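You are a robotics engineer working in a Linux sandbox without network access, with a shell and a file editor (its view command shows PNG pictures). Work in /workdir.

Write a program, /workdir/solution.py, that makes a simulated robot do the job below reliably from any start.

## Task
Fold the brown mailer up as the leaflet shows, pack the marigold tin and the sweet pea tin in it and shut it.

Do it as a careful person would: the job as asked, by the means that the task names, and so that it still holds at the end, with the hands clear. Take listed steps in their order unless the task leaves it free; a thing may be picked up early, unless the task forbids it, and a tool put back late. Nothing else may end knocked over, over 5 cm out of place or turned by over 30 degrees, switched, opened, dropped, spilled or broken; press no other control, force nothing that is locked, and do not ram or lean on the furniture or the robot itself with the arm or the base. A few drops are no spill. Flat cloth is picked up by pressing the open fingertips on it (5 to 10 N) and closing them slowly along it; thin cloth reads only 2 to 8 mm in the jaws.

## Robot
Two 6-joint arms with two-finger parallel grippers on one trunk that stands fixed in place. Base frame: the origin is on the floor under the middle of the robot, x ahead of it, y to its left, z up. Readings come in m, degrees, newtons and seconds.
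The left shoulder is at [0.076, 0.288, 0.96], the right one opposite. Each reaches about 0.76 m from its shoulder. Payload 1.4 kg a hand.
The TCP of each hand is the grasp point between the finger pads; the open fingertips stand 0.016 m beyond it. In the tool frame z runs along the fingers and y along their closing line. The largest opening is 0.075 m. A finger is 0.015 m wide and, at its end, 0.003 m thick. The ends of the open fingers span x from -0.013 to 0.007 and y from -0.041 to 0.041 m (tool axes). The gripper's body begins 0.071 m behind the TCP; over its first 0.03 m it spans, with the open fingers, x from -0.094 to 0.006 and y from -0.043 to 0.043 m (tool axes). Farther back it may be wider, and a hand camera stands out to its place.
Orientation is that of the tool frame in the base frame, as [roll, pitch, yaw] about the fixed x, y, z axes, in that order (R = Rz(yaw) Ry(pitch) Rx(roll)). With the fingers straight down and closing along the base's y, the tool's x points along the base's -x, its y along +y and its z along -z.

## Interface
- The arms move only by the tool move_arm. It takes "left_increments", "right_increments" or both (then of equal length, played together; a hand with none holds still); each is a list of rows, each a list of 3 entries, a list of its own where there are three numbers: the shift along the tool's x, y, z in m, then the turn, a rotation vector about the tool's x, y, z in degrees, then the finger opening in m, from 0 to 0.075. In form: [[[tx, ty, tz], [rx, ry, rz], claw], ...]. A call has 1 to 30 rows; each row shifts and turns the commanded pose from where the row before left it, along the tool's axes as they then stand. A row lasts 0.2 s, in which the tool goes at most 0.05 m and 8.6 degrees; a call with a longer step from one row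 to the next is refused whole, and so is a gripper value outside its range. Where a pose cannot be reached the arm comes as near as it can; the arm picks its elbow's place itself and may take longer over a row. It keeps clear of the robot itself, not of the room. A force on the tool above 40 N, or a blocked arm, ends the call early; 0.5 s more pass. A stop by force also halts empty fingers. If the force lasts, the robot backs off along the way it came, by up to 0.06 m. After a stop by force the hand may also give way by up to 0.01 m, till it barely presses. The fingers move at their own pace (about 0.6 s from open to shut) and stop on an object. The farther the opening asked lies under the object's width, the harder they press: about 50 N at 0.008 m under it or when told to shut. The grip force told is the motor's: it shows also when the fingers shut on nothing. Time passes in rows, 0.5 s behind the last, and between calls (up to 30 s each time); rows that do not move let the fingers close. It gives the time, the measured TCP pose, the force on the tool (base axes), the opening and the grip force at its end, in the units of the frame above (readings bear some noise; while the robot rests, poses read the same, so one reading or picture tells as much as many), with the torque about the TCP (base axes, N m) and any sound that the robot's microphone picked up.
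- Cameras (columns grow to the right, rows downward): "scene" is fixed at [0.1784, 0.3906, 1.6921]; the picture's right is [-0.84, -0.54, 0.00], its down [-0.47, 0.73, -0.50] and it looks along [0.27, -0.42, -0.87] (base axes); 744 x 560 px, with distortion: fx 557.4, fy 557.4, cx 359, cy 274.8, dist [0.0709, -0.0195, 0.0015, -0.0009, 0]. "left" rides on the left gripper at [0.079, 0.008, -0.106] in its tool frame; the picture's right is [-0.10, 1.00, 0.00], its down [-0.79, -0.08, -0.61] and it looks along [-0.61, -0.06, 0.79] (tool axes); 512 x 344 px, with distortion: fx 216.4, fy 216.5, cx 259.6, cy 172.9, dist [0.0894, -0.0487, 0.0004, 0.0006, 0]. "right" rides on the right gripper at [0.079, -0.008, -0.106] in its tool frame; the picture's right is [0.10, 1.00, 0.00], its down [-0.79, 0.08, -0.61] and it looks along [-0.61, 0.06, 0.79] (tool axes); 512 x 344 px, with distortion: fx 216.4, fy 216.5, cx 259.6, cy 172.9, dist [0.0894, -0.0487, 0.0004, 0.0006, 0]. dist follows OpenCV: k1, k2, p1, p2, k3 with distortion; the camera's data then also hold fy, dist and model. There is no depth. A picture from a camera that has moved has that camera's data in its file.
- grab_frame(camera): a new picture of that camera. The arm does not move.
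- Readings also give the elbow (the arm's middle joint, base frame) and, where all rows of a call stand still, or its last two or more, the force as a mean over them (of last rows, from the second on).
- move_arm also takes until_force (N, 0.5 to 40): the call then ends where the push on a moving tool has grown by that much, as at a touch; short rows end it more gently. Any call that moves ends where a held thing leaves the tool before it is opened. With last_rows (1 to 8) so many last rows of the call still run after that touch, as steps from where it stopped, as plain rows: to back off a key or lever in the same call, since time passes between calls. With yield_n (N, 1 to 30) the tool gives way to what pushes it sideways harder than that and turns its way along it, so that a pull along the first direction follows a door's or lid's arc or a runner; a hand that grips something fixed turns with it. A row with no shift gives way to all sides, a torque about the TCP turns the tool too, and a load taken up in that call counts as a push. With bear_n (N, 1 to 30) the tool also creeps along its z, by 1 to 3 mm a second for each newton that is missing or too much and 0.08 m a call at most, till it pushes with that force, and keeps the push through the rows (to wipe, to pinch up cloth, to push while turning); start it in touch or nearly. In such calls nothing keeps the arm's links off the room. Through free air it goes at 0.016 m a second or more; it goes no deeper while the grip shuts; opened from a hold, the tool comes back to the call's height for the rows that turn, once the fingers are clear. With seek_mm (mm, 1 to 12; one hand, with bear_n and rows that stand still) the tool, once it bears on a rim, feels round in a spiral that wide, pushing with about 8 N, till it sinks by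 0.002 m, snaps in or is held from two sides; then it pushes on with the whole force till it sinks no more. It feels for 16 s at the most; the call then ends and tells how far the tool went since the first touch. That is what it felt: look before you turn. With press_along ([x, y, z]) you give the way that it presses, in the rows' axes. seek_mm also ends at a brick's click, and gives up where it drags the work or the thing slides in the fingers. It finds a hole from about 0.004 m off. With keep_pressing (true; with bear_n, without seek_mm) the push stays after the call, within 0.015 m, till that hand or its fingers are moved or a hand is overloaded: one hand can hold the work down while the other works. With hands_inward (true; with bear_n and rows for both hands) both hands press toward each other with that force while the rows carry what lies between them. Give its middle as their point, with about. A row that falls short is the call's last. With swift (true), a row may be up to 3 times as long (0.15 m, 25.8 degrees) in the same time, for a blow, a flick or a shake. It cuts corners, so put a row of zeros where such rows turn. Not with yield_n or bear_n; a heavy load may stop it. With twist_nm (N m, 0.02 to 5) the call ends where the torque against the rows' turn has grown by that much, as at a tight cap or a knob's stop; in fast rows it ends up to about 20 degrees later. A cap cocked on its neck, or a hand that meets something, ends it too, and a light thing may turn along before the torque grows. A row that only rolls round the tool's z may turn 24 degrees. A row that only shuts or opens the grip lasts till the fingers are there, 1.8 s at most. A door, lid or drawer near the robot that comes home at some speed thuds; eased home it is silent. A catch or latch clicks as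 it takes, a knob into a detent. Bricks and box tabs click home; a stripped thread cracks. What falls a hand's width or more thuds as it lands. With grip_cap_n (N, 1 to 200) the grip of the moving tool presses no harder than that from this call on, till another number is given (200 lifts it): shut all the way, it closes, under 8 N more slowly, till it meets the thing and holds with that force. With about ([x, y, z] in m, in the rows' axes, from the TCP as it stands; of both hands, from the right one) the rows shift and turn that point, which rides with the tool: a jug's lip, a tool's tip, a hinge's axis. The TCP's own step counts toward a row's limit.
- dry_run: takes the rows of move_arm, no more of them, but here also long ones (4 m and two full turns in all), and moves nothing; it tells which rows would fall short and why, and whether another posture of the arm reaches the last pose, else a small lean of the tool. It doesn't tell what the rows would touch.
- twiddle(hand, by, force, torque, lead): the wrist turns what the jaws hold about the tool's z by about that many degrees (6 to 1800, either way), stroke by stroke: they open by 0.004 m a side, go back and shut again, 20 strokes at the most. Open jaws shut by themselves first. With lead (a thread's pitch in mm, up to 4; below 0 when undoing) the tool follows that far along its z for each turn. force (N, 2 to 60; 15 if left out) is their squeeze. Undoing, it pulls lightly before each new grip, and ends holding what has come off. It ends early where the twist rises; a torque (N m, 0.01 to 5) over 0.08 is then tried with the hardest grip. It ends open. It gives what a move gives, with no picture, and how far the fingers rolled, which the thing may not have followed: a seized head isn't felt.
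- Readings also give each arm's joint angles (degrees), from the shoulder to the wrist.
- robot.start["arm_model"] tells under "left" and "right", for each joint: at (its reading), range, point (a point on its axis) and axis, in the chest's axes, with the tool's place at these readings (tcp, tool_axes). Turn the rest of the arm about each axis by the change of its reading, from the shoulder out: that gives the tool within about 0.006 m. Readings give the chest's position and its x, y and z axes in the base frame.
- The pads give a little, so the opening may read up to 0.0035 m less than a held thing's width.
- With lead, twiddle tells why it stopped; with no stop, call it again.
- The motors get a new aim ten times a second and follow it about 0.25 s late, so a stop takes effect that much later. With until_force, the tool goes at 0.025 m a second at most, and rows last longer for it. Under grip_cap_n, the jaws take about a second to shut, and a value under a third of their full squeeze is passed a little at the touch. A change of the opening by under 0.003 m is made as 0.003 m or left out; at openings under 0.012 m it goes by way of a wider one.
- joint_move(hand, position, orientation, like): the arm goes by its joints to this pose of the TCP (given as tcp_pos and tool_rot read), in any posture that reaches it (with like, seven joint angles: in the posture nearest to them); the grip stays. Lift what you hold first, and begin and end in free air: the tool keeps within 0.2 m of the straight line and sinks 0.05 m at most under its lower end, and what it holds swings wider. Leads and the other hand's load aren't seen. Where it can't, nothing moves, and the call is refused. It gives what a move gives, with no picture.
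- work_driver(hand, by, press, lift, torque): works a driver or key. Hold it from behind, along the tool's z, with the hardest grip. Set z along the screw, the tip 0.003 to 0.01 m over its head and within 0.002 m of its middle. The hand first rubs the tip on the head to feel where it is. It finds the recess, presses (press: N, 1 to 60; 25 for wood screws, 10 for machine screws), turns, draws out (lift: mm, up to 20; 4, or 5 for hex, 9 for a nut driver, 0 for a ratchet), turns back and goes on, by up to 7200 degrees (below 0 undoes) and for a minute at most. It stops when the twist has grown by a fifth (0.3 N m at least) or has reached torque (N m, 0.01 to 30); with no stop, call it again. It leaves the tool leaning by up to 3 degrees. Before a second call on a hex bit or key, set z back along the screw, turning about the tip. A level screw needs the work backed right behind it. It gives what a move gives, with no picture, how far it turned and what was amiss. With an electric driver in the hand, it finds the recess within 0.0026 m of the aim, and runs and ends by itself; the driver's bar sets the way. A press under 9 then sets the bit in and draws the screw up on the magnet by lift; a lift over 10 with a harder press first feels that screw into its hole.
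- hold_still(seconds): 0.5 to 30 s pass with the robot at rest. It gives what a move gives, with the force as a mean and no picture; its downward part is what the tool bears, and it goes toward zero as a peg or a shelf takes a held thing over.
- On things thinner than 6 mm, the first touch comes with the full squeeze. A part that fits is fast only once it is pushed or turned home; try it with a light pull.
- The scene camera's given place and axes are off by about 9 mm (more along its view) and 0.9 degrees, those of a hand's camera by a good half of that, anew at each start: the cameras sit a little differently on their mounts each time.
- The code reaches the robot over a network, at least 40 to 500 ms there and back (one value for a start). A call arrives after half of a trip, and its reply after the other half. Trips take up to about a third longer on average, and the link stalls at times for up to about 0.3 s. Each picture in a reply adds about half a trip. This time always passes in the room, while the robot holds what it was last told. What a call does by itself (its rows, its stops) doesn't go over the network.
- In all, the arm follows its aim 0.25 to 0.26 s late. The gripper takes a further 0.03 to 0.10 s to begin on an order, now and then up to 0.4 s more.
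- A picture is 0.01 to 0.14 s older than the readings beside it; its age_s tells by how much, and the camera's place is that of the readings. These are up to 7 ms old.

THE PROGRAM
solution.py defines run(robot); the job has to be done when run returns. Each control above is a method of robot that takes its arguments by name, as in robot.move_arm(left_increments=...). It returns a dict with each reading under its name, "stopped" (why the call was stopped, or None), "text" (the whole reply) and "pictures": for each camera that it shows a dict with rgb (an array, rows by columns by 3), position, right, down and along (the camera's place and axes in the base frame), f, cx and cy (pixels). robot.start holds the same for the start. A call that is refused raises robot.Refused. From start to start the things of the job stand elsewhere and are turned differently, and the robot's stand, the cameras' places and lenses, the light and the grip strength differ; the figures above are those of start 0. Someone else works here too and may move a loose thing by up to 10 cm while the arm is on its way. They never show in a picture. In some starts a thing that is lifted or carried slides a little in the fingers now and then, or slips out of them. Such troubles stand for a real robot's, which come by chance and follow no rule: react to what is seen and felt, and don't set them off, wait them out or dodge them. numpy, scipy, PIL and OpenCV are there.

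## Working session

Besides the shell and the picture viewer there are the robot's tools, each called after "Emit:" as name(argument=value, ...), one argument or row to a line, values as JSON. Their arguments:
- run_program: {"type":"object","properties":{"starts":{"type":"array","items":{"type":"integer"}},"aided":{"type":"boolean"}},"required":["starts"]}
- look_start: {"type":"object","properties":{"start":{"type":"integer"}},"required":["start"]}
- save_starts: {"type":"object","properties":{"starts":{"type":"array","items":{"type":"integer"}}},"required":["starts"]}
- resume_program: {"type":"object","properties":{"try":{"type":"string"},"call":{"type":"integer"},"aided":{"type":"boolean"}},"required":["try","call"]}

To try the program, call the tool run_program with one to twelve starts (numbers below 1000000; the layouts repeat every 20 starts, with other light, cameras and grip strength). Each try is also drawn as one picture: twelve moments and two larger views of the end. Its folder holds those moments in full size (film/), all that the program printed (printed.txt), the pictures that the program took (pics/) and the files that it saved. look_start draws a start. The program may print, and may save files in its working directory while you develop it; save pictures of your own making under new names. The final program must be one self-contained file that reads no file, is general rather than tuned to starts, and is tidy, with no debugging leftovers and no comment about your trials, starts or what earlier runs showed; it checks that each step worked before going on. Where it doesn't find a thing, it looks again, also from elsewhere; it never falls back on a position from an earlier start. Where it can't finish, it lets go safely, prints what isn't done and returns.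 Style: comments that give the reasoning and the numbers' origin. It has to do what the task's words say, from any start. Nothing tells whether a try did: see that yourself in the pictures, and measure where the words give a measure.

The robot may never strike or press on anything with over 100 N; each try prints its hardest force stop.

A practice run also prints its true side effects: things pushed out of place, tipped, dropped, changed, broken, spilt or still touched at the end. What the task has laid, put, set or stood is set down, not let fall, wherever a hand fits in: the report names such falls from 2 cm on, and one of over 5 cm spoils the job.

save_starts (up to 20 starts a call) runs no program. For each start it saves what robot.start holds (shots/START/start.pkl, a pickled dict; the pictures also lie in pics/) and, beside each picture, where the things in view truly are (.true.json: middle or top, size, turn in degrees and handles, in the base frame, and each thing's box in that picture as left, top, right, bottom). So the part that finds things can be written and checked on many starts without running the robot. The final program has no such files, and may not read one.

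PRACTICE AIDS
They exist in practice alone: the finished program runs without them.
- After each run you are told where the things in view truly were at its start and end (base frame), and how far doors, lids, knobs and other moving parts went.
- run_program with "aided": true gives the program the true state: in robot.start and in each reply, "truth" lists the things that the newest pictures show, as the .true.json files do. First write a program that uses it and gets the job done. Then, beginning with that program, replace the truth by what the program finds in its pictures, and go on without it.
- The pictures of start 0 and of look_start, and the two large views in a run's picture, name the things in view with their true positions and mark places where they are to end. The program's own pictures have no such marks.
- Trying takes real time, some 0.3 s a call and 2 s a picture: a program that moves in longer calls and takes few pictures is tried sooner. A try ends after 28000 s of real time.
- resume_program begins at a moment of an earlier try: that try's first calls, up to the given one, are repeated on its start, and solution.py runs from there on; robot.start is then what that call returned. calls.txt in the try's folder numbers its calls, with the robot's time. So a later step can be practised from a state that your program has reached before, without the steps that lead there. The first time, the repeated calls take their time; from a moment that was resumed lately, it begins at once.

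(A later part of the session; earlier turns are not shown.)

Emit:
resume_program(
  try="024_start17",
  call=59,
  aided=true,
)

```text
start 17: the program ran to its end; ended at 303 s after 112 calls; force stops 0; side effects: wj mailer is still touched; picture: runs/027_start17/film.png
truly, at the start (base frame, m): brown mailer middle [0.356, 0.076, 0.741], turned -77.0 degrees; marigold tin middle [0.4, -0.254, 0.764], turned -82.0 degrees; brown mailer inside top [0.36, 0.076, 0.742], turned -77.0 degrees; sweet pea tin middle [0.49, -0.235, 0.764], turned -74.0 degrees; brown mailer front wall middle [0.279, 0.058, 0.741], turned to 0.0 degrees (shut 90.0, open 0.0); brown mailer left front ear middle [0.256, 0.162, 0.741], turned to -0.0 degrees (shut 90.0, open 0.0); brown mailer left outer wall middle [0.331, 0.185, 0.741], turned to -0.0 degrees (shut 90.0, open 0.0); brown mailer left wall top middle [0.324, 0.212, 0.741], turned to 0.0 degrees (shut 90.0, open 0.0); brown mailer back wall middle [0.434, 0.094, 0.741], turned to -0.0 degrees (shut 90.0, open 0.0); brown mailer left back ear middle [0.408, 0.197, 0.741], turned to 0.0 degrees (shut 90.0, open 0.0); brown mailer right front ear middle [0.304, -0.046, 0.741], turned to -0.0 degrees (shut 90.0, open 0.0); brown mailer right outer wall middle [0.381, -0.034, 0.741], turned to -0.0 degrees (shut 90.0, open 0.0); brown mailer left inner wall middle [0.318, 0.239, 0.741], turned to 0.0 degrees (shut 90.0, open 0.0); seed tin board middle [0.445, -0.244, 0.745], turned -78.0 degrees; brown mailer right wall top middle [0.388, -0.061, 0.741], turned to 0.0 degrees (shut 90.0, open 0.0); brown mailer right back ear middle [0.456, -0.011, 0.741], turned to 0.0 degrees (shut 90.0, open 0.0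)
truly, at the end (base frame, m): brown mailer middle [0.35, 0.129, 0.741], turned -8.0 degrees; brown mailer inside top [0.351, 0.133, 0.742], turned -8.0 degrees; sweet pea tin middle [0.49, -0.235, 0.764], turned -74.0 degrees; brown mailer front wall middle [0.339, 0.05, 0.741], turned to 0.7 degrees (shut 90.0, open 0.0); brown mailer back wall middle [0.361, 0.208, 0.741], turned to 0.0 degrees (shut 90.0, open 0.0); brown mailer right front ear middle [0.445, 0.037, 0.741], turned to 0.1 degrees (shut 90.0, open 0.0); brown mailer left back ear middle [0.256, 0.221, 0.741], turned to 0.3 degrees (shut 90.0, open 0.0); brown mailer right back ear middle [0.467, 0.191, 0.741], turned to 0.1 degrees (shut 90.0, open 0.0); brown mailer left outer wall middle [0.239, 0.145, 0.741], turned to 0.1 degrees (shut 90.0, open 0.0); brown mailer right outer wall middle [0.461, 0.113, 0.741], turned to -0.0 degrees (shut 90.0, open 0.0); brown mailer lid middle [0.372, 0.285, 0.741], turned to -0.0 degrees (shut 90.0, open 0.0); brown mailer left front ear middle [0.234, 0.067, 0.741], turned to -0.0 degrees (shut 90.0, open 0.0); brown mailer left wall top middle [0.211, 0.149, 0.741], turned to -0.0 degrees (shut 90.0, open 0.0); brown mailer right wall top middle [0.489, 0.109, 0.741], turned to 0.0 degrees (shut 90.0, open 0.0); brown mailer left lid wing middle [0.277, 0.301, 0.741], turned to 0.0 degrees (shut 90.0, open 0.0); brown mailer right lid wing middle [0.468, 0.273, 0.741], turned to 0.0 degrees (shut 90.0, open 0.0)
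truly, parts that move: brown mailer front wall turns from 90 (shut) to 0 (open) degrees: 0 at the start, 0 to 6 on the way, 0.7 at the end; brown mailer left front ear turns from 90 (shut) to 0 (open) degrees: -0 at the start, -0 to -0 on the way, -0 at the end; brown mailer left outer wall turns from 90 (shut) to 0 (open) degrees: -0 at the start, -0 to 0.1 on the way, 0.1 at the end; brown mailer left wall top turns from 90 (shut) to 0 (open) degrees: 0 at the start, 0 to 0 on the way, -0 at the end; brown mailer back wall turns from 90 (shut) to 0 (open) degrees: -0 at the start, -0 to -0 on the way, 0 at the end; brown mailer left back ear turns from 90 (shut) to 0 (open) degrees: 0 at the start, 0 to 0.4 on the way, 0.3 at the end; brown mailer right front ear turns from 90 (shut) to 0 (open) degrees: -0 at the start, -0 to 0.1 on the way, 0.1 at the end; brown mailer right outer wall turns from 90 (shut) to 0 (open) degrees: -0 at the start, -0 to -0 on the way, -0 at the end
65 hold [-0.5 33.   2.7] gap 0.0/38 F [-0.6  1.2 11.5]  [-53.    6.4  68.6] 
look 96 0.25 [-0.5  1.5 -2.6  0.3 -0.1  0.4]
t8 di7 l0 [-1.1 -0.3] -7|0 [0.4 1.2] -1|0 [ 4.7 10.7] 2|1 [ 4.7 10.7] 2|1
t8 di4 l0 [-5.9 -0.3] -6|1 [0.9 3. ] 2|-0 [ 3.5 10.2] -4|-0 [ 3.5 10.2] -4|-0
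t8 di11 l0 [-1.1 -0.3] -6|-0 [0.6 1.1] -3|0 [5.  7.5] 1|0 [5.  7.5] 1|0
t4 di7 l0 [-3.6 -0.1] -10|-0 [0.4 1.3] 2|0 [2.4 6.6] 1|0 [2.4 6.6] 1|0
t14 di7 l0 [-2.6 -0. ] -8|0 [0.6 1.3] 2|0 [4.2 9. ] 0|0 [4.2 9. ] 0|0
t20 di7 l0 [-3.9  0.1] -8|0 [0.7 1.5] 1|0 [4.7 8.8] 2|0 [4.7 8.8] 2|0
t8 di7 l15 [-0.5  0.4] -8|0 [0.5 1.9] 2|0 [2.7 6.7] 2|1 [2.7 6.7] 2|1
t8 di7 l-10 [-5.8 -0.5] -6|1 [0.6 1. ] -2|0 [ 4.2 10.1] -0|1 [ 4.2 10.1] -0|1
t14 di11 l0 [-4.3 -0.2] -7|1 [0.7 1.4] -2|1 [1.1 6. ] -1|6 [1.1 6. ] -1|6
t14 di4 l0 [-2.9 -0. ] -7|1 [-0.  2.] -1|1 [ 3.1 10.6] -1|1 [ 3.1 10.6] -1|1
[353.9 116.  -10.3]
```

```bash
cd /workdir; ls; ls src runs; wc -l src/*.py; cat src/a_geom.py src/b_arm.py
```

```text
ck.py
dev
mk.sh
mock.py
pics
runs
shots
solution.py
src
start0
runs:
002_start5
003_start5
004_start5
005_start5
006_start5
007_start5
008_start5
009_start5
010_start5
011_start12
011_start17
012_start17
013_start17
014_start17
015_start17
016_start17
017_start17
018_start17
019_start17
020_start17
021_start17
022_start17
023_start17
024_start17
025_start17
026_start17
027_start17

src:
a_geom.py
b_arm.py
c_model.py
d_cam.py
e_flat.py
pre.py
t1.py
t2.py
t3.py
x_dev.py
y_ck.py
z1.py
   80 src/a_geom.py
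  167 src/b_arm.py
   59 src/c_model.py
   17 src/d_cam.py
  102 src/e_flat.py
    9 src/pre.py
   22 src/t1.py
   28 src/t2.py
   10 src/t3.py
   40 src/x_dev.py
    1 src/y_ck.py
  111 src/z1.py
  646 total
import cv2
import numpy as np
from scipy.ndimage import map_coordinates
from scipy.optimize import least_squares
from scipy.spatial.transform import Rotation

# All lengths are in mm and all angles in degrees; the robot's metres are converted where they come in.
X, Y, Z = np.eye(3)


class Trouble(Exception):
    """A step did not work out."""


def vec(*parts):
    return np.array(parts, float)


def unit(v):
    v = np.asarray(v, float)
    return v / np.linalg.norm(v)


def sin(angle):
    return np.sin(np.radians(angle))


def cos(angle):
    return np.cos(np.radians(angle))


def turn(axis, angle):
    """Rotation matrix about a unit axis."""
    x, y, z = axis
    c, s = cos(angle), sin(angle)
    k = 1 - c
    return np.array([[c + x * x * k, x * y * k - z * s, x * z * k + y * s],
                     [y * x * k + z * s, c + y * y * k, y * z * k - x * s],
                     [z * x * k - y * s, z * y * k + x * s, c + z * z * k]])


def from_rotvec(v):
    angle = np.linalg.norm(v)
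    return turn(np.asarray(v) / angle, angle) if angle > 1e-12 else np.eye(3)


def to_rotvec(R):
    return Rotation.from_matrix(R).as_rotvec(degrees=True)


def pose(position, R=np.eye(3)):
    T = np.eye(4)
    T[:3, :3], T[:3, 3] = R, position
    return T


def inverse(T):
    return pose(-T[:3, :3].T @ T[:3, 3], T[:3, :3].T)


def apply(T, points):
    return np.asarray(points, float) @ T[:3, :3].T + T[:3, 3]


def nudge(T, six):
    """The pose shifted and turned about its own origin, both along the outer axes."""
    return pose(T[:3, 3] + six[:3], from_rotvec(six[3:]) @ T[:3, :3])


def difference(A, B):
    """The nudge that takes pose A to pose B."""
    return np.r_[B[:3, 3] - A[:3, 3], to_rotvec(B[:3, :3] @ A[:3, :3].T)]


def pieces(A, B, step, swing):
    """Into how many pieces the way from A to B must be cut to keep within a step and a swing."""
    d = difference(A, B)
    return max(1, int(np.ceil(max(np.linalg.norm(d[:3]) / step, np.linalg.norm(d[3:]) / swing) - 1e-6)))


JOINTS = [0, 1, 3, 4, 5, 6]     # the third of the seven readings is a dummy without range


class Chain:
    """An arm's kinematics, from the model that the robot hands over."""

    def __init__(self, start, hand):
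        model = start["arm_model"][hand]
        chest = pose(1000 * np.array(start["chest position"]), np.array(start["chest axes"]).T)
        self.home = np.array(model["at"])[JOINTS]
        self.limits = np.array(model["range"])[JOINTS] + [4, -4]      # the robot stops some degrees short
        self.points = apply(chest, 1000 * np.array(model["point"])[JOINTS])
        self.axes = np.array([unit(chest[:3, :3] @ a) for a in np.array(model["axis"])[JOINTS]])
        axes = Rotation.from_matrix(chest[:3, :3] @ np.array(model["tool_axes"]).T).as_matrix()
        self.tool = pose(apply(chest, 1000 * np.array(model["tcp"])), axes)

    def links(self, q):
        """The tool's pose, and a point and the direction of each joint's axis."""
        R, p, points, axes = np.eye(3), np.zeros(3), [], []
        for point, axis, angle in zip(self.points, self.axes, q - self.home):
            points.append(R @ point + p)
            axes.append(R @ axis)
            R = R @ turn(axis, angle)
            p = points[-1] - R @ point
        return pose(p, R) @ self.tool, np.array(points), np.array(axes)

    def forward(self, q):
        return self.links(q)[0]

    def jacobian(self, q):
        """The tool's pose, and its shift (mm) and turn (degrees) per degree of each joint."""
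        T, points, axes = self.links(q)
        return T, np.vstack([np.radians(np.cross(axes, T[:3, 3] - points)).T, axes.T])

    def solve(self, goal, q, bounded=True):
        """Joint angles for a pose, and by how much they miss it (a degree counts as 3 mm)."""
        weight = vec(1, 1, 1, 3, 3, 3)
        for _ in range(50):
            T, J = self.jacobian(q)
            miss = difference(T, goal) * weight
            if np.linalg.norm(miss) < 0.02:
                break
            J = J * weight[:, None]
            step = np.linalg.solve(J.T @ J + 0.005 * np.eye(6), J.T @ miss)
            q = q + step * min(1, 20 / abs(step).max())
            q = np.clip(q, *self.limits.T) if bounded else q
        return q, np.linalg.norm(miss)


class Arm:
    """One arm, moved by where its fingers truly are.

    Each joint is a spring behind a dead band of friction. So the command leads every joint by that
    dead band in the way it has to go, and further by the wind-up that a wanted push takes.
    """

    STIFFNESS = np.radians(vec(80, 80, 80, 10, 10, 10))     # N m per degree: read torque over lag

    def __init__(self, robot, hand):
        self.robot, self.hand = robot, hand
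        self.chain = Chain(robot.start, hand)
        self.offset = np.zeros(6)       # true joint angles less the read ones
        self.read(robot.start)
        self.command = self.chain.forward(self.q)
        self.aim = self.q.copy()
        self.way = np.zeros(6)
        self.lead = {way: way * vec(0.2, 0.7, 0.5, 0.3, 0.35, 0.4) for way in (-1, 1)}
        self.push = np.zeros(6)         # force on the surroundings and its moment about the TCP
        self.opening = 75.0
        self.extra = 0.0
        self.mount = self.given_mount = inverse(self.told) @ camera_pose(robot.start["pictures"][hand])

    def read(self, reply):
        get = lambda name: np.array(reply[f"{self.hand}_{name}"], float)
        told = pose(1000 * get("tcp_pos"), Rotation.from_euler("xyz", get("tool_rot"), degrees=True).as_matrix())
        self.q = self.chain.solve(told, get("joint angles")[JOINTS], False)[0]      # finer than the joints' readings
        self.told = told
        self.force, self.torque = get("wrist_force"), get("torque")
        self.gap, self.grip = 1000 * float(get("opening")), float(get("grasp_force"))

    def pose(self):
        return self.chain.forward(self.q + self.offset)

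    def goal(self):
        return self.chain.forward(self.aim + self.offset)

    def joints_for(self, T, near):
        q, miss = self.chain.solve(T, near + self.offset)
        return q - self.offset, miss

    def command_for(self, q, push):
        lead = np.where(self.way > 0, self.lead[1], self.lead[-1]) * abs(self.way)
        J = self.chain.jacobian(q)[1]
        torque = np.degrees(J[:3].T) @ push[:3] / 1000 + J[3:].T @ push[3:]
        return self.chain.forward(q + lead + torque / self.STIFFNESS)

    def rows_to(self, command, opening, step=45):
        """Rows from the last command to this one, within the 50 mm and 8.6 degrees that a row may have."""
        rows, first = [], self.command
        count = pieces(first, command, step, 8)
        for k in range(1, count + 1):
            T = nudge(first, difference(first, command) * k / count)
            row = inverse(self.command) @ T
            rows.append([(row[:3, 3] / 1000).tolist(), to_rotvec(row[:3, :3]).tolist(), opening / 1000])
            self.command = T
        return rows

    def move(self, path, opening=None, force=(0, 0, 0), at=16 * Z, step=30, swing=7, free=False, **options):
        """Follows poses in rows of at most `step` and `swing`; `opening` may hold one value per pose."""
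        path = [path] if isinstance(path, np.ndarray) else path
        openings = np.broadcast_to(self.opening if opening is None else opening, len(path))
        rows, last, before = [], self.goal(), self.q
        for T, gap in zip(path, openings):
            push = np.r_[force, np.cross(T[:3, :3] @ at, force) / 1000]
            count = max(pieces(last, T, step, swing), int(np.linalg.norm(push - self.push) / 3))
            for k in range(1, count + 1):
                q, miss = self.joints_for(nudge(last, difference(last, T) * k / count), self.aim)
                if miss > 2:
                    raise Trouble(f"the {self.hand} arm cannot reach its place")
                self.way = np.where(abs(q - self.aim) > 0.03, np.sign(q - self.aim), self.way)
                self.aim = q
                between = float(self.opening + (gap - self.opening) * k / count)
                command = self.command_for(q, self.push + (push - self.push) * k / count)
                rows += self.rows_to(command, between, min(45, 1.3 * step))
            last, self.opening, self.push = T, float(gap), push
        self.send(rows, options)
        if free:
            self.learn(before)

    def travel(self, T, opening=None):
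        """Through free air by the joints, which stay within their ranges on the way."""
        q, miss = self.joints_for(T, self.chain.home)
        if miss > 1:
            raise Trouble(f"the {self.hand} arm cannot reach its place")
        count = pieces(self.goal(), T, 35, 6)
        self.move([self.chain.forward(self.offset + q_k) for q_k in np.linspace(self.aim, q, count + 1)[1:]],
                  opening, step=45, swing=8, free=True)

    def send(self, rows, options):
        for k in range(0, len(rows), 30):
            reply = self.robot.move_arm(**{f"{self.hand}_increments": rows[k:k + 30]}, **options)
            self.read(reply)
            halts = [reply["stopped"]] + [text for key, text in reply.items() if "out of reach" in key]
            if any(halts):
                raise Trouble(f"the {self.hand} arm stopped: {[text for text in halts if text]}")

    def learn(self, before):
        """After a move through free air, what a joint trails its command by is its dead band."""
        lag = self.chain.solve(self.command, self.q, False)[0] - self.q
        for k in np.nonzero((self.q - before) * self.way > 0.1)[0]:
            self.lead[int(self.way[k])][k] += 0.6 * (lag[k] - self.lead[int(self.way[k])][k])

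    def settle(self, tolerance=0.8):
        """In free air, leads the joints that are still off the rest of their way."""
        for _ in range(4):
            miss = difference(self.pose(), self.goal())
            if np.linalg.norm(miss[:3]) < tolerance and np.linalg.norm(miss[3:]) < tolerance / 2:
                return
            before, off = self.q, self.aim - self.q
            self.way = np.where(abs(off) > 0.04, np.sign(off), 0)
            self.send(self.rows_to(self.command_for(self.aim, self.push), self.opening), {})
            lag = self.chain.solve(self.command, self.q, False)[0] - self.q
            for k in np.nonzero(self.way)[0]:
                lead = self.lead[int(self.way[k])]
                lead[k] += 0.8 * (self.aim[k] - self.q[k])
```

```bash
cd /workdir; cat src/c_model.py src/d_cam.py src/e_flat.py
```

```text
TABLE = 740.0       # height of the table top
CARD = 1.6          # thickness of the card


def mirrored(outline):
    return [(-u, v) for u, v in outline[::-1]]


def blank_panels():
    """Name -> (parent, a point of the crease, the crease's axis, outline), all in the flat blank.

    The box's frame has u along the long side (to the right, seen from the front), v from the front
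    toward the lid and w up; its origin is on the table under the middle of the floor.
    """
    notch = [(10 * cos(a), -105.4 + 10 * sin(a)) for a in range(180, -1, -45)]
    tuck = [(75, 209.8), (75, 240), (70, 251.5), (57, 257)]
    panels = {
        "floor": (None, None, None, [(-85.7, -53.5), (85.7, -53.5), (85.7, 53.5), (-85.7, 53.5)]),
        "front": ("floor", (0, -53.5), -X, [(83.4, -105.4), (83.4, -53.5), (-83.4, -53.5), (-83.4, -105.4)] + notch),
        "back": ("floor", (0, 53.5), X, [(-83.4, 53.5), (83.4, 53.5), (83.4, 105.4), (-83.4, 105.4)]),
        "lid": ("back", (0, 105.4), X, [(-78, 105.4), (78, 105.4), (78, 209.8), (-78, 209.8)]),
        "tuck": ("lid", (0, 209.8), X, tuck + mirrored(tuck)),
    }
    ear = [(83.4, 56), (130, 56), (133, 58), (133, 88.5), (110, 103), (83.4, 105)]
    right = {
        "back ear": ("back", 83.4, ear),
        "front ear": ("front", 83.4, [(u, -v) for u, v in ear[::-1]]),
        "outer": ("floor", 85.7, [(85.7, -54.5), (137.8, -54.5), (137.8, 54.5), (85.7, 54.5)]),
        "top": ("{} outer", 137.8, [(137.8, -53), (142.7, -52), (142.7, 52), (137.8, 53)]),
        "inner": ("{} top", 142.7, [(142.7, -51.5), (193, -49.5), (193, 49.5), (142.7, 51.5)]),
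        "wing": ("lid", 78, [(78, 108), (85, 110), (95, 115.5), (108, 128), (122.5, 152), (122.5, 191), (78, 205.5)]),
    }
    for side, sign in (("right", 1), ("left", -1)):
        for name, (parent, u, outline) in right.items():
            panels[f"{side} {name}"] = (parent.format(side), (sign * u, 0), -sign * Y,
                                        outline if sign > 0 else mirrored(outline))
    return panels


PANELS = blank_panels()


def panel_poses(angles):
    """Where each panel's part of the flat blank is taken by these fold angles (missing ones are flat)."""
    poses = {}
    for name, (parent, point, axis, _) in PANELS.items():
        if parent is None:
            poses[name] = np.eye(4)
        else:
            R, p = turn(axis, angles.get(name, 0)), vec(*point, CARD / 2)
            poses[name] = poses[parent] @ pose(p - R @ p, R)
    return poses


def corners(name):
    outline = np.array(PANELS[name][3], float)
    return np.c_[outline, np.full(len(outline), CARD / 2)]


def camera_pose(picture):
    axes = np.c_[picture["right"], picture["down"], picture["along"]]
    return pose(1000 * np.array(picture["position"]), Rotation.from_matrix(axes).as_matrix())


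def project(picture, camera, points):
    local = (np.asarray(points, float) - camera[:3, 3]) @ camera[:3, :3]
    depth = np.maximum(local[..., 2], 1)
    x, y = local[..., 0] / depth, local[..., 1] / depth
    k1, k2, p1, p2, k3 = picture["dist"]
    r2 = np.minimum(x * x + y * y, 2.2)       # beyond the picture's corners the polynomial would fold back
    radial = 1 + r2 * (k1 + r2 * (k2 + r2 * k3))
    xd = x * radial + 2 * p1 * x * y + p2 * (r2 + 2 * x * x)
    yd = y * radial + p1 * (r2 + 2 * y * y) + 2 * p2 * x * y
    return np.stack([picture["f"] * xd + picture["cx"], picture["fy"] * yd + picture["cy"]], -1)


def flat_outline():
    """Points on the flat blank's rim, and the way out at each."""
    half = [(10, -105.4), (83.5, -105.4), (110, -103), (133, -88.5), (133, -58), (137.8, -54), (142.7, -51.5),
            (193, -49.5), (193, 49.5), (142.7, 51.5), (137.8, 54), (133, 58), (133, 88.5), (110, 103), (83.5, 105),
            (85, 110), (95, 115.5), (108, 128), (122.5, 152), (122.5, 191), (80, 205), (78, 209.8), (75, 210),
            (75, 240), (70, 251.5), (57, 257)]
    rim = np.array(half + mirrored(half))
    points, normals = [], []
    for a, b in zip(rim, np.roll(rim, -1, 0)):
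        length, t = np.linalg.norm(b - a), unit(b - a)
        for s in np.arange(2, length - 2, 3) if length >= 8 else []:
            points.append(vec(*(a + t * s), CARD))
            normals.append(vec(t[1], -t[0], 0))
    return np.array(points), np.array(normals)


def brownness(picture):
    rgb = cv2.GaussianBlur(picture["rgb"].astype(np.float32), (0, 0), 0.7)
    return (rgb[..., 0] - rgb[..., 2]) / (rgb.sum(2) + 30), rgb.max(2)


def fit_flat(picture, camera, reaches=(25, 15, 8, 4, 3, 3)):
    """The camera's pose in the flat blank's frame, the number of rim points used and their median miss."""
    brown, bright = brownness(picture)
    points, normals = flat_outline()
    guess = camera
    for reach in reaches:
        at = project(picture, camera, points)
        along = project(picture, camera, points + np.cross(Z, normals)) - at
        out = np.c_[along[:, 1], -along[:, 0]] / (np.linalg.norm(along, axis=1)[:, None] + 1e-9)
        out *= np.sign(((project(picture, camera, points + normals) - at) * out).sum(1))[:, None]
        steps = np.arange(-reach - 2, reach + 2.01, 0.25)
        line = (at[:, None] + steps[None, :, None] * out[:, None]).transpose(2, 0, 1)[::-1]
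        profile, light = map_coordinates(brown, line, order=1, cval=np.nan), map_coordinates(bright, line, order=1)
        drop = np.nan_to_num(profile[:, :-8] - profile[:, 8:])
        drop[np.minimum(light[:, :-8], light[:, 8:]) < 70] = 0
        good = drop.max(1) > 0.05
        found = at + steps[4:-4][drop.argmax(1)][:, None] * out

        def misses(x):
            moved = nudge(camera, x)
            return np.r_[((project(picture, moved, points[good]) - found[good]) * out[good]).sum(1),
                         difference(guess, moved) / vec(20, 20, 20, 6, 6, 6)]

        best = least_squares(misses, np.zeros(6), loss="cauchy", f_scale=max(0.5, reach / 6), x_scale=[3, 3, 3, 1, 1, 1])
        camera = nudge(camera, best.x)
    return camera, good.sum(), np.median(abs(best.fun))


def fingertip_marks(gap):
    """The fingertips' corners that stand highest in the hand camera's picture, in the tool's frame."""
    return np.array([[6.2, side * (gap / 2 + 1.2), 16] for side in (-1, 1)])


def find_fingertip(picture, near):
    grey = picture["rgb"].astype(np.float32).mean(2)
    x, y = np.round(near).astype(int)
    patch = cv2.resize(grey[y - 16:y + 26, x - 16:x + 16], None, fx=4, fy=4, interpolation=cv2.INTER_CUBIC)
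    dark = patch < (np.percentile(patch[-24:], 12) + np.median(patch[:24])) / 2
    labels = cv2.connectedComponents(dark.astype(np.uint8))[1]
    if not labels[-1].any():
        return near
    finger = labels == np.bincount(labels[-1][labels[-1] > 0]).argmax()
    top = np.argmax(finger.sum(1) >= 6)
    return vec(x - 16 + (np.nonzero(finger[top:top + 6])[1].mean() + 0.5) / 4 - 0.5, y - 16 + top / 4 - 0.5)


def placed(x, y, yaw):
    return pose(vec(x, y, TABLE), turn(Z, yaw))


def placement(T):
    return vec(T[0, 3], T[1, 3], np.degrees(np.arctan2(T[1, 0], T[0, 0])))


def calibrate(arms, views, boxes, touches):
    """Fits joint offsets, camera mounts and the blank's places to all views of the flat blank."""
    def unpack(x):
        offsets = {arm: x[13 * k:13 * k + 6] for k, arm in enumerate(arms)}
        mounts = {arm: nudge(arm.given_mount, x[13 * k + 6:13 * k + 12]) for k, arm in enumerate(arms)}
        return offsets, mounts, [placed(*p) for p in x[13 * len(arms):].reshape(-1, 3)]

    def misses(x):
        offsets, mounts, places = unpack(x)
        out = [x[:13 * len(arms)] / np.tile([1.5, 1.5, 1.5, 2.5, 2.5, 2.5, 4, 4, 4, 0.7, 0.7, 0.7, 2], len(arms))]
        for view in views:
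            arm = view["arm"]
            seen = places[view["place"]] @ view["camera"] @ inverse(mounts[arm])
            out.append(difference(arm.chain.forward(view["q"] + offsets[arm]), seen) / vec(1, 1, 1, 0.3, 0.3, 0.3))
            out.append((project(view["picture"], mounts[arm], fingertip_marks(view["gap"])) - view["tips"]).ravel() / 1.5)
        for arm, q, height in touches:
            out.append([(apply(arm.chain.forward(q + offsets[arm]), (16 + x[13 * arms.index(arm) + 12]) * Z)[2] - height) / 0.3])
        return np.concatenate(out)

    first = [np.r_[arm.offset, difference(arm.given_mount, arm.mount), arm.extra] for arm in arms]
    best = least_squares(misses, np.concatenate(first + [placement(box) for box in boxes]), loss="soft_l1", f_scale=2)
    offsets, mounts, places = unpack(best.x)
    for arm in arms:
        arm.offset, arm.mount, arm.extra = offsets[arm], mounts[arm], best.x[13 * arms.index(arm) + 12]
    return places, best.fun
```

```bash
cd /workdir; cat src/x_dev.py src/z1.py src/t2.py src/t3.py; cat mk.sh ck.py mock.py src/pre.py
```

```text
import pickle, base64, zlib
np.set_printoptions(precision=1, suppress=True, linewidth=200)
class Spy:
    def __init__(s, robot): s.r=robot; s.start=robot.start; s.Refused=robot.Refused; s.n=0; s.log=[]; s.pics=[]; s.truth={}; s.arms={}; s.note(robot.start); s.tag=''
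    def note(s, r):
        s.now={t['name'].replace('brown mailer ',''):t for t in r.get('truth') or []}; s.truth.update(s.now)
    def __getattr__(s, name):
        f=getattr(s.r,name)
        def g(**kw):
            r=f(**kw); s.n+=1; s.note(r)
            if name=='grab_frame':
                s.pics.append(dict(cam=kw['camera'],tag=s.tag,n=s.n,pic=r['pictures'][kw['camera']],truth=dict(s.truth),fresh=list(s.now),arms={h:dict(q=a.q.copy(),told=a.told.copy(),T=a.pose(),gap=a.gap,mount=getattr(a,'mount',None)) for h,a in s.arms.items()}))
            elif name!='dry_run':
                s.log.append(dict(n=s.n,name=name,kw={k:v for k,v in kw.items() if 'incr' not in k},hand=[k[:-11] for k in kw if 'incr' in k],cmd={h:a.command.copy() for h,a in s.arms.items()},aim={h:a.aim.copy() for h,a in s.arms.items()},way={h:a.way.copy() for h,a in s.arms.items()},r={k:v for k,v in r.items() if k not in('truth','text','pictures')}))
            return r
        return g
    def angles(s):
        return ' '.join('%s=%.0f'%(''.join(w[0] for w in n.split()),t['now']) for n,t in s.now.items() if 'now' in t and abs(t['now'])>.5)
    def box(s):
        m=s.truth['brown mailer']; return pose([m['centre'][0]*1e3,m['centre'][1]*1e3,740],turn(Z,s.yaw()))
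    def yaw(s):
        y=s.truth['brown mailer']['yaw']; ys=[y]
        for n,o in(('back wall',0),('front wall',180),('left outer wall',-90),('right outer wall',90),('lid',0),('tuck flap',0)):
            if n in s.now: a=s.now[n]['axis']; ys.append(y+(np.degrees(np.arctan2(a[1],a[0]))+o-y+180)%360-180)
        return np.median(ys)
    def save(s):
        pickle.dump(s.pics,open('log.pkl','wb')); pickle.dump(s.log,open('mov.pkl','wb'))
def hand(yaw=0, lean=(0,0)):
    return from_rotvec([-lean[1],lean[0],0])@turn(Z,yaw)@np.diag([-1.,1,-1])
def tip(p,R,pt=(0,0,16)): return pose(np.array(p,float)-R@np.array(pt,float),R)
def checkpoint(R,name,obj):
    arms={h:{k:v for k,v in a.__dict__.items() if k not in('robot','chain')}|{'chain':a.chain.__dict__} for h,a in R.arms.items()}
    pickle.dump(dict(n=R.n,arms=arms,obj=obj,truth=R.truth),open('ck_%s.pkl'%name,'wb')); print('CK',name,R.n)
def restore(robot):
    ck=pickle.loads(zlib.decompress(base64.b64decode(CK))); R=Spy(robot); R.n=ck['n']; R.truth={**ck['truth'],**R.truth}
    for h,d in ck['arms'].items():
        a=Arm.__new__(Arm); a.__dict__.update(d); a.robot=R; a.push=np.r_[a.push,0,0,0][:6]; a.chain=Chain.__new__(Chain); a.chain.__dict__.update(d['chain']); R.arms[h]=a
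    return R,ck['obj']
def snap(R,cam,tag=''):
    R.tag=tag; return R.grab_frame(camera=cam)['pictures'][cam]
class W: pass
def boxnow(): return W.K@W.R.box()
def jaws(o,tilt=0,lean=0,flip=1):
    # tool y = flip*o ; tilt>0 leans the top toward +o ; lean>0 leans the top toward Z x o
    o=np.array(o,float); y=flip*o; R=np.c_[np.cross(y,-Z),y,-Z]
    return turn(np.cross(Z,o),tilt)@turn(o,-lean)@R
def best_flip(a,M,make):
    sc={}
    for f in(1,-1):
        m=1e9; q=a.chain.home
        for T in make(f):
            q,miss=a.joints_for(M@T,q); m=min(m,-miss*10 if miss>1 else np.minimum(q-a.chain.limits[:,0],a.chain.limits[:,1]-q)[5])
        sc[f]=m
    f=max(sc,key=sc.get)
    if sc[f]<0: print('UNREACH',sc)
    return f
def rep(a,tag,pt=(0,0,16)):
    M=boxnow(); print(W.R.n,tag,apply(inverse(M)@a.pose(),pt),'gap %.1f/%.0f'%(a.gap,a.grip),'F',M[:3,:3].T@a.force,W.R.angles(),placement(inverse(W.M0)@M),W.R.truth['brown mailer']['tilt'] or '')
def up(a,dz=80,opening=None):
    a.move(nudge(a.goal(),vec(0,0,8,0,0,0)),step=4); a.move(nudge(a.goal(),vec(0,0,dz-8,0,0,0)),opening=opening,free=True)
def park(a):
    s=1 if a.hand=='left' else -1; a.travel(pose([300,s*400,920],hand()))
def lift_edge(a,E,o,L,phi=35,c=5,F=8,cap=4,tag='',pics=False):
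    M=boxnow(); E=vec(*E,0); o=vec(*o,0); ex=16+a.extra
    I=E+(c-75)*o+CARD*Z
    def P(f,gap,t): return tip(I,jaws(o,-t,0,f),(0,-f*gap/2,ex))
    f=best_flip(a,M,lambda f:[P(f,75,-1.2),P(f,60,phi)])
    T=P(f,75,-1.2)
    a.travel(M@nudge(T,vec(0,0,60,0,0,0)),75); a.move(M@nudge(T,vec(0,0,10,0,0,0)),free=True); a.settle(); snap(W.R,a.hand,tag+' above')
    a.move(M@T,force=-F*Z,step=3); rep(a,'down',(0,f*37.5,ex))
    g=75-c-4
    a.move(M@P(f,g,-1.2),opening=g,force=-F*Z,step=2); rep(a,'closed',(0,f*g/2,ex))
    at=vec(0,-f*g/2,16); b=75-c-L
    a.move(M@P(f,g,-1.2),opening=0,force=-F*Z,grip_cap_n=cap); rep(a,'capped',(0,f*g/2,ex))
    for ts in(np.linspace(2,10,3),np.linspace(13,phi*.7,4),np.linspace(phi*.78,phi,4)):
        th=[t+np.degrees(np.arcsin(b/L*sin(t))) for t in ts]; gs=[np.sqrt(L*L+b*b+2*L*b*cos(x))-2 for x in th]
        a.move([M@P(f,g,t) for g,t in zip(gs,ts)],force=-F*Z,at=at,swing=2.5); rep(a,'tilt%.0f'%ts[-1],(0,f*gs[-1]/2,ex))
    if pics: snap(W.R,a.hand,tag+' tilted'); snap(W.R,'scene',tag+' tilted')
    a.move(M@P(f,75,phi),opening=75,force=-.5*F*Z,at=at,step=3,grip_cap_n=200)
    up(a,60); rep(a,'rest')
def begin(robot):
    R,obj=restore(robot); W.R=R
    if isinstance(obj,dict): W.K,W.M0=obj['K'],obj['M0']
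    else: W.K=obj@inverse(R.box()); W.M0=obj
    return R,R.arms['left'],R.arms['right']
def ck(name): checkpoint(W.R,name,dict(K=W.K,M0=W.M0))

def margin(a,Ts):
    q=a.chain.home; m=1e9
    for T in Ts:
        q,miss=a.joints_for(T,q)
        if miss>1: return -miss
        d=np.minimum(q-a.chain.limits[:,0],a.chain.limits[:,1]-q); m=min(m,d[5]/3,d[3],d[4],d[2])
        x=apply(T,[[0,0,0],[95,0,-106],[-94,0,-71],[0,43,-71],[0,-43,-71]])[:,0]; m=min(m,(min(x[0]-60,x.min())-135)/3)
    return m
def choose(a,make,leans=(0,10,-10,20,-20,30,-30,40,-40),flips=(1,-1),need=2):
    for l in leans:
        m,f=max((margin(a,make(f,l)),f) for f in flips)
        if m>need: return f,l
    raise Trouble('no posture')
def corner(R):
    # x of the fingertip's lowest corner
    return -6*np.clip(R[2,0]*8,-1,1)
def tipat(p,R,y,ex): return tip(p-corner(R)*unit(R[:,0]*vec(1,1,0))*-1,R,(corner(R),y,ex))
def drag(a,goal,F=8,spot=(0,0),gap=75,angs=(90,)):
    M=boxnow(); p0=placement(M); p1=np.array(goal,float); ex=16+a.extra
    n=int(max(np.linalg.norm(p1[:2]-p0[:2])/12,abs(p1[2]-p0[2])/4))+1
    Ms=[placed(*p) for p in np.linspace(p0,p1,n+1)]
    mk=lambda f,l:tipat(vec(*spot,CARD),jaws((cos(angs[0]),sin(angs[0]),0),0,l,f),0,ex)
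    f,l=choose(a,lambda f,l:[Mk@mk(f,l) for Mk in Ms[::3]+Ms[-1:]]); T=mk(f,l); print('drag',f,l)
    a.travel(M@nudge(T,vec(0,0,60,0,0,0)),gap); a.move(M@nudge(T,vec(0,0,8,0,0,0)),free=True); a.settle()
    a.move(M@T,force=-F*Z,step=3)
    a.move([Mk@T for Mk in Ms[1:]],force=-F*Z,step=14); rep(a,'dragged')
    up(a,70); print(placement(boxnow()))
    if type(W.R.r).__name__=='Mock': W.K=Ms[-1]@inverse(W.R.box())
def hold(a,p,o,tilt=26,F=10,gap=0,**kw):
    M=boxnow(); ex=16+a.extra; o=vec(*o,0)
    P=lambda f,l:tipat(vec(*p,CARD),jaws(o,tilt,l,f),f*(gap/2+2.3),ex)
    T=P(*choose(a,lambda f,l:[M@P(f,l),M@nudge(P(f,l),vec(0,0,70,0,0,0))],**kw))
    a.travel(M@nudge(T,vec(0,0,70,0,0,0)),gap); a.move(M@nudge(T,vec(0,0,8,0,0,0)),free=True); a.settle()
    a.move(M@T,force=-F*Z,step=3); rep(a,'hold')
def catch(a,E,o,tilt=20,gap=30,dz=6,di=12,c=5,also=(),**kw):
    # outer finger's pad, leaning outward
    M=boxnow(); E=vec(*E,0); o=vec(*o,0); ex=16+a.extra
    Q=lambda f,l,p,t=tilt,g=gap:tipat(vec(*p),jaws(o,t,l,f),f*g/2,ex)
    f,l=choose(a,lambda f,l:[M@Q(f,l,E+c*o)]+[M@Q(f,l,p,t) for p,t in also],**kw); pt=vec(0,f*gap/2,ex); ow=M[:3,:3]@o; z0=2.3*sin(tilt)*Z
    P=lambda p,t=tilt,g=gap:M@Q(f,l,p,t,g); print('catch',f,l)
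    a.travel(P(E+c*o+50*Z),gap); a.move(P(E+c*o+8*Z),free=True); a.settle()
    a.move(P(E+c*o-dz*Z),step=3); rep(a,'down',pt)
    a.move(P(E-di*o-dz*Z),step=3); rep(a,'in',pt)
    a.move(P(E-di*o+4*Z),step=2); rep(a,'unload',pt)
    return M,f,pt,P
def look_flat(a,M,tag=''):
    pic=snap(W.R,a.hand,tag)
    if type(W.R.r).__name__=='Mock': return M
    C,n,e=fit_flat(pic,inverse(M)@a.pose()@a.mount,(12,6,3,3)); Ml=a.pose()@a.mount@inverse(C)
    print('look',n,round(e,2),difference(np.eye(4),inverse(M)@Ml)); return Ml
def catch_test(a,E,o,tilt,di,dz=4,gap=30,c=4,lean=0,M=None,rise=(2,12),sp=1):
    E=vec(*E,0); o=vec(*o,0); ex=16+a.extra
    Q=lambda f,l,p,t=tilt,g=gap:tipat(vec(*p),jaws(o,t,l,f),f*g/2,ex)
    f,l=choose(a,lambda f,l:[M@Q(f,l,E+c*o)],leans=(lean,)); pt=vec(corner(Q(f,l,E)[:3,:3]),f*gap/2,ex)
    P=lambda p:M@Q(f,l,p); out=[]
    def note(): out.append('%s %.0f|%.0f'%((apply(inverse(M)@a.pose(),pt)-E)[1:],(M[:3,:3].T@a.force)[1],W.R.truth['front wall']['now']))
    a.move(P(E+c*o+8*Z),gap,free=True); a.settle()
    a.move(P(E+c*o-dz*Z),step=3)
    a.move(P(E-di*o-dz*Z),step=3); note()
    a.move(P(E-di*o+rise[0]*Z),step=sp); note()
    a.move(P(E-di*o+rise[1]*Z),step=2); note()
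    W.R.hold_still(seconds=2); note()
    print('t%d di%d l%d'%(tilt,di,lean),*out)
    a.move(P(E+8*o+12*Z),step=4)
def run(robot):
    R=Spy(robot); A={h:Arm(R,h) for h in('left','right')}; R.arms=A
    try:
        M=R.box(); views=[]; touches=[]; c=M[:3,3]
        for h,a in A.items():
            s=1 if h=='left' else -1
            r=R.joint_move(hand=h,position=[.3,s*.4,.92],orientation=[180,0,180]); a.read(r); a.command=pose([300,s*400,920],hand()); a.aim=a.chain.solve(a.command,a.q)[0]
        for h,a in A.items():
            s=1 if h=='left' else -1
            tw=unit(a.chain.points[0][:2]-c[:2]); sd=vec(-tw[1],tw[0])
            for p,z,yaw,lean in(((0,0),90,0,tw*5),((0,60),50,-70,tw*10+sd*25),((80,0),50,70,tw*10-sd*25),((20,0),50,0,tw*35),((-30,100),50,-40,tw*0),((100,60),40,30,tw*10)):
                T=tip(c+vec(p[0],s*p[1],z),hand(yaw-(0 if s>0 else -20),lean))
                if a.joints_for(T,a.chain.home)[1]>1: print('unreach',h,p); continue
                a.travel(T); pic=snap(R,h,'cal')
                C,n,e=fit_flat(pic,inverse(M)@a.pose()@a.mount)
                views.append(dict(arm=a,q=a.q,camera=C,place=0,picture=pic,gap=a.gap,tips=np.array([find_fingertip(pic,x) for x in project(pic,a.mount,fingertip_marks(a.gap))])))
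                (M,),res=calibrate(list(A.values()),views,[M],touches); a.aim=a.q.copy() if 0 else a.aim
                print(h,n,round(e,2),end='; ')
            a.travel(M@tip((0,0,40),M[:3,:3].T@hand()),opening=0); a.move(M@tip((0,0,12),M[:3,:3].T@hand(0,tw*0)),free=True); a.settle()
            a.move(M@tip((0,0,1.6),M[:3,:3].T@hand(0,tw*0)),push=vec(0,0,-3),step=3)
            print('touch',apply(inverse(M)@a.pose(),16*Z),a.force)
            touches.append((a,a.q,TABLE+CARD)); (M,),res=calibrate(list(A.values()),views,[M],touches)
            print(a.extra,a.offset,difference(a.given_mount,a.mount),placement(M))
            a.move(nudge(a.goal(),vec(0,0,8,0,0,0)),step=4); a.move(nudge(a.goal(),vec(0,0,80,0,0,0)),opening=75)
            a.travel(pose([300,s*400,920],hand()))
        print(np.sqrt(((res[26:26+10*len(views)].reshape(-1,10)*vec(1,1,1,.3,.3,.3,1.5,1.5,1.5,1.5))**2).mean(0)),res[-2:]*.3); pickle.dump(([dict(v,arm=v['arm'].hand) for v in views],[(a.hand,q,z) for a,q,z in touches]),open('cal.pkl','wb'))
        checkpoint(R,'cal',M)
    finally: R.save()
def run(robot):
    R,L,Rt=begin(robot)
    try:
        hold(L,(0,30),(0,1))
        a=Rt; M=boxnow()
        T=M@tipat(vec(25,-110,25),jaws((0,-1,0),8,0,-1),-15,16); a.travel(T,30); M2=look_flat(a,M); M=placed(*placement(M2))
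        for tilt,di,lean in((8,7,0),(8,4,0),(8,11,0),(4,7,0),(14,7,0),(20,7,0),(8,7,15),(8,7,-10),(14,11,0),(14,4,0)):
            catch_test(a,(25,-105.4),(0,-1),tilt,di,lean=lean,M=M)
        print(placement(boxnow()))
    finally: R.save()
#!/bin/bash
cd /workdir/src; cat [a-w]_*.py x_dev.py "$@" > ../solution.py
import sys,glob,base64,zlib,pickle
d=sorted(glob.glob('/workdir/runs/%03d_*%s'%(int(sys.argv[1]),sys.argv[3] if len(sys.argv)>3 else '')))[0]; b=open(d+'/ck_%s.pkl'%sys.argv[2],'rb').read()
open('/workdir/src/y_ck.py','w').write('CK=%r\n'%base64.b64encode(zlib.compress(b)).decode()); print(d,pickle.loads(b)['n'])
# kinematic stand-in: catches Python errors and unreachable poses before a real try
import sys,os,pickle,runpy,io,contextlib,numpy as np
from scipy.spatial.transform import Rotation
g=runpy.run_path('/workdir/solution.py'); ck=pickle.loads(g['zlib'].decompress(g['base64'].b64decode(g['CK'])))
st=pickle.load(open('/workdir/shots/17/start.pkl','rb'))
class Mock:
    mock=True; Refused=Exception
    def __init__(s):
        s.T={h:d['command'].copy() for h,d in ck['arms'].items()}; s.q={h:d['q'].copy() for h,d in ck['arms'].items()}; s.op={h:d['opening']/1e3 for h,d in ck['arms'].items()}
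        s.ch={}
        for h,d in ck['arms'].items(): c=g['Chain'].__new__(g['Chain']); c.__dict__.update(d['chain']); s.ch[h]=c
        s.start=s.reply()
    def reply(s):
        r=dict(stopped=None,text='',t=0,truth=list(ck['truth'].values()))
        for h,T in s.T.items():
            s.q[h]=s.ch[h].solve(T,s.q[h],False)[0]
            r.update({h+'_tcp_pos':T[:3,3]/1e3,h+'_tool_rot':Rotation.from_matrix(T[:3,:3]).as_euler('xyz',degrees=True),h+'_joint angles':np.insert(s.q[h],2,0),h+'_wrist_force':[0,0,0],h+'_torque':[0,0,0],h+'_opening':s.op[h],h+'_grasp_force':0})
        return r
    def move_arm(s,**kw):
        for h in s.T:
            for t,r,o in kw.get(h+'_increments',[]):
                assert np.linalg.norm(t)<=.05 and np.linalg.norm(r)<=8.6 and 0<=o<=.075,(t,r,o)
                s.T[h]=s.T[h]@g['pose'](np.array(t)*1e3,g['from_rotvec'](r)); s.op[h]=o; s.q[h]=s.ch[h].solve(s.T[h],s.q[h],False)[0]
        return s.reply()
    def hold_still(s,**kw): return s.reply()
    def dry_run(s,**kw): return {}
    def grab_frame(s,camera): return dict(pictures={camera:st['pictures'][camera]},truth=list(ck['truth'].values()))
os.makedirs('/tmp/mock',exist_ok=True); os.chdir('/tmp/mock'); b=io.StringIO()
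g['Arm'].settle=lambda s,tolerance=0:None; g['Arm'].learn=lambda s,b:None
try:
    with contextlib.redirect_stdout(b): g['run'](Mock())
    print('mock ok', [l for l in b.getvalue().split('\n') if l and not l[0].isdigit()][:30])
except BaseException:
    print(b.getvalue()[-300:]); import traceback; print(traceback.format_exc()[-900:])
import sys,glob,json; sys.path.insert(0,'/workdir/dev')
for f in sorted(glob.glob('/workdir/src/[a-w]_*.py'))+['/workdir/src/x_dev.py']: exec(compile(open(f).read(),f,'exec'))
from sheet import sheet
def start(s): return pickle.load(open(f'/workdir/shots/{s}/start.pkl','rb'))
def rdir(run): return sorted(glob.glob(f'/workdir/runs/{int(run):03d}_*'))[0] if str(run).isdigit() else sorted(glob.glob(f'/workdir/runs/{run}*'))[0]
def movs(run): return pickle.load(open(rdir(run)+'/mov.pkl','rb'))
def load(run): return pickle.load(open(rdir(run)+'/log.pkl','rb'))
class Fake:
    def __init__(s,n): s.start=start(n)
```

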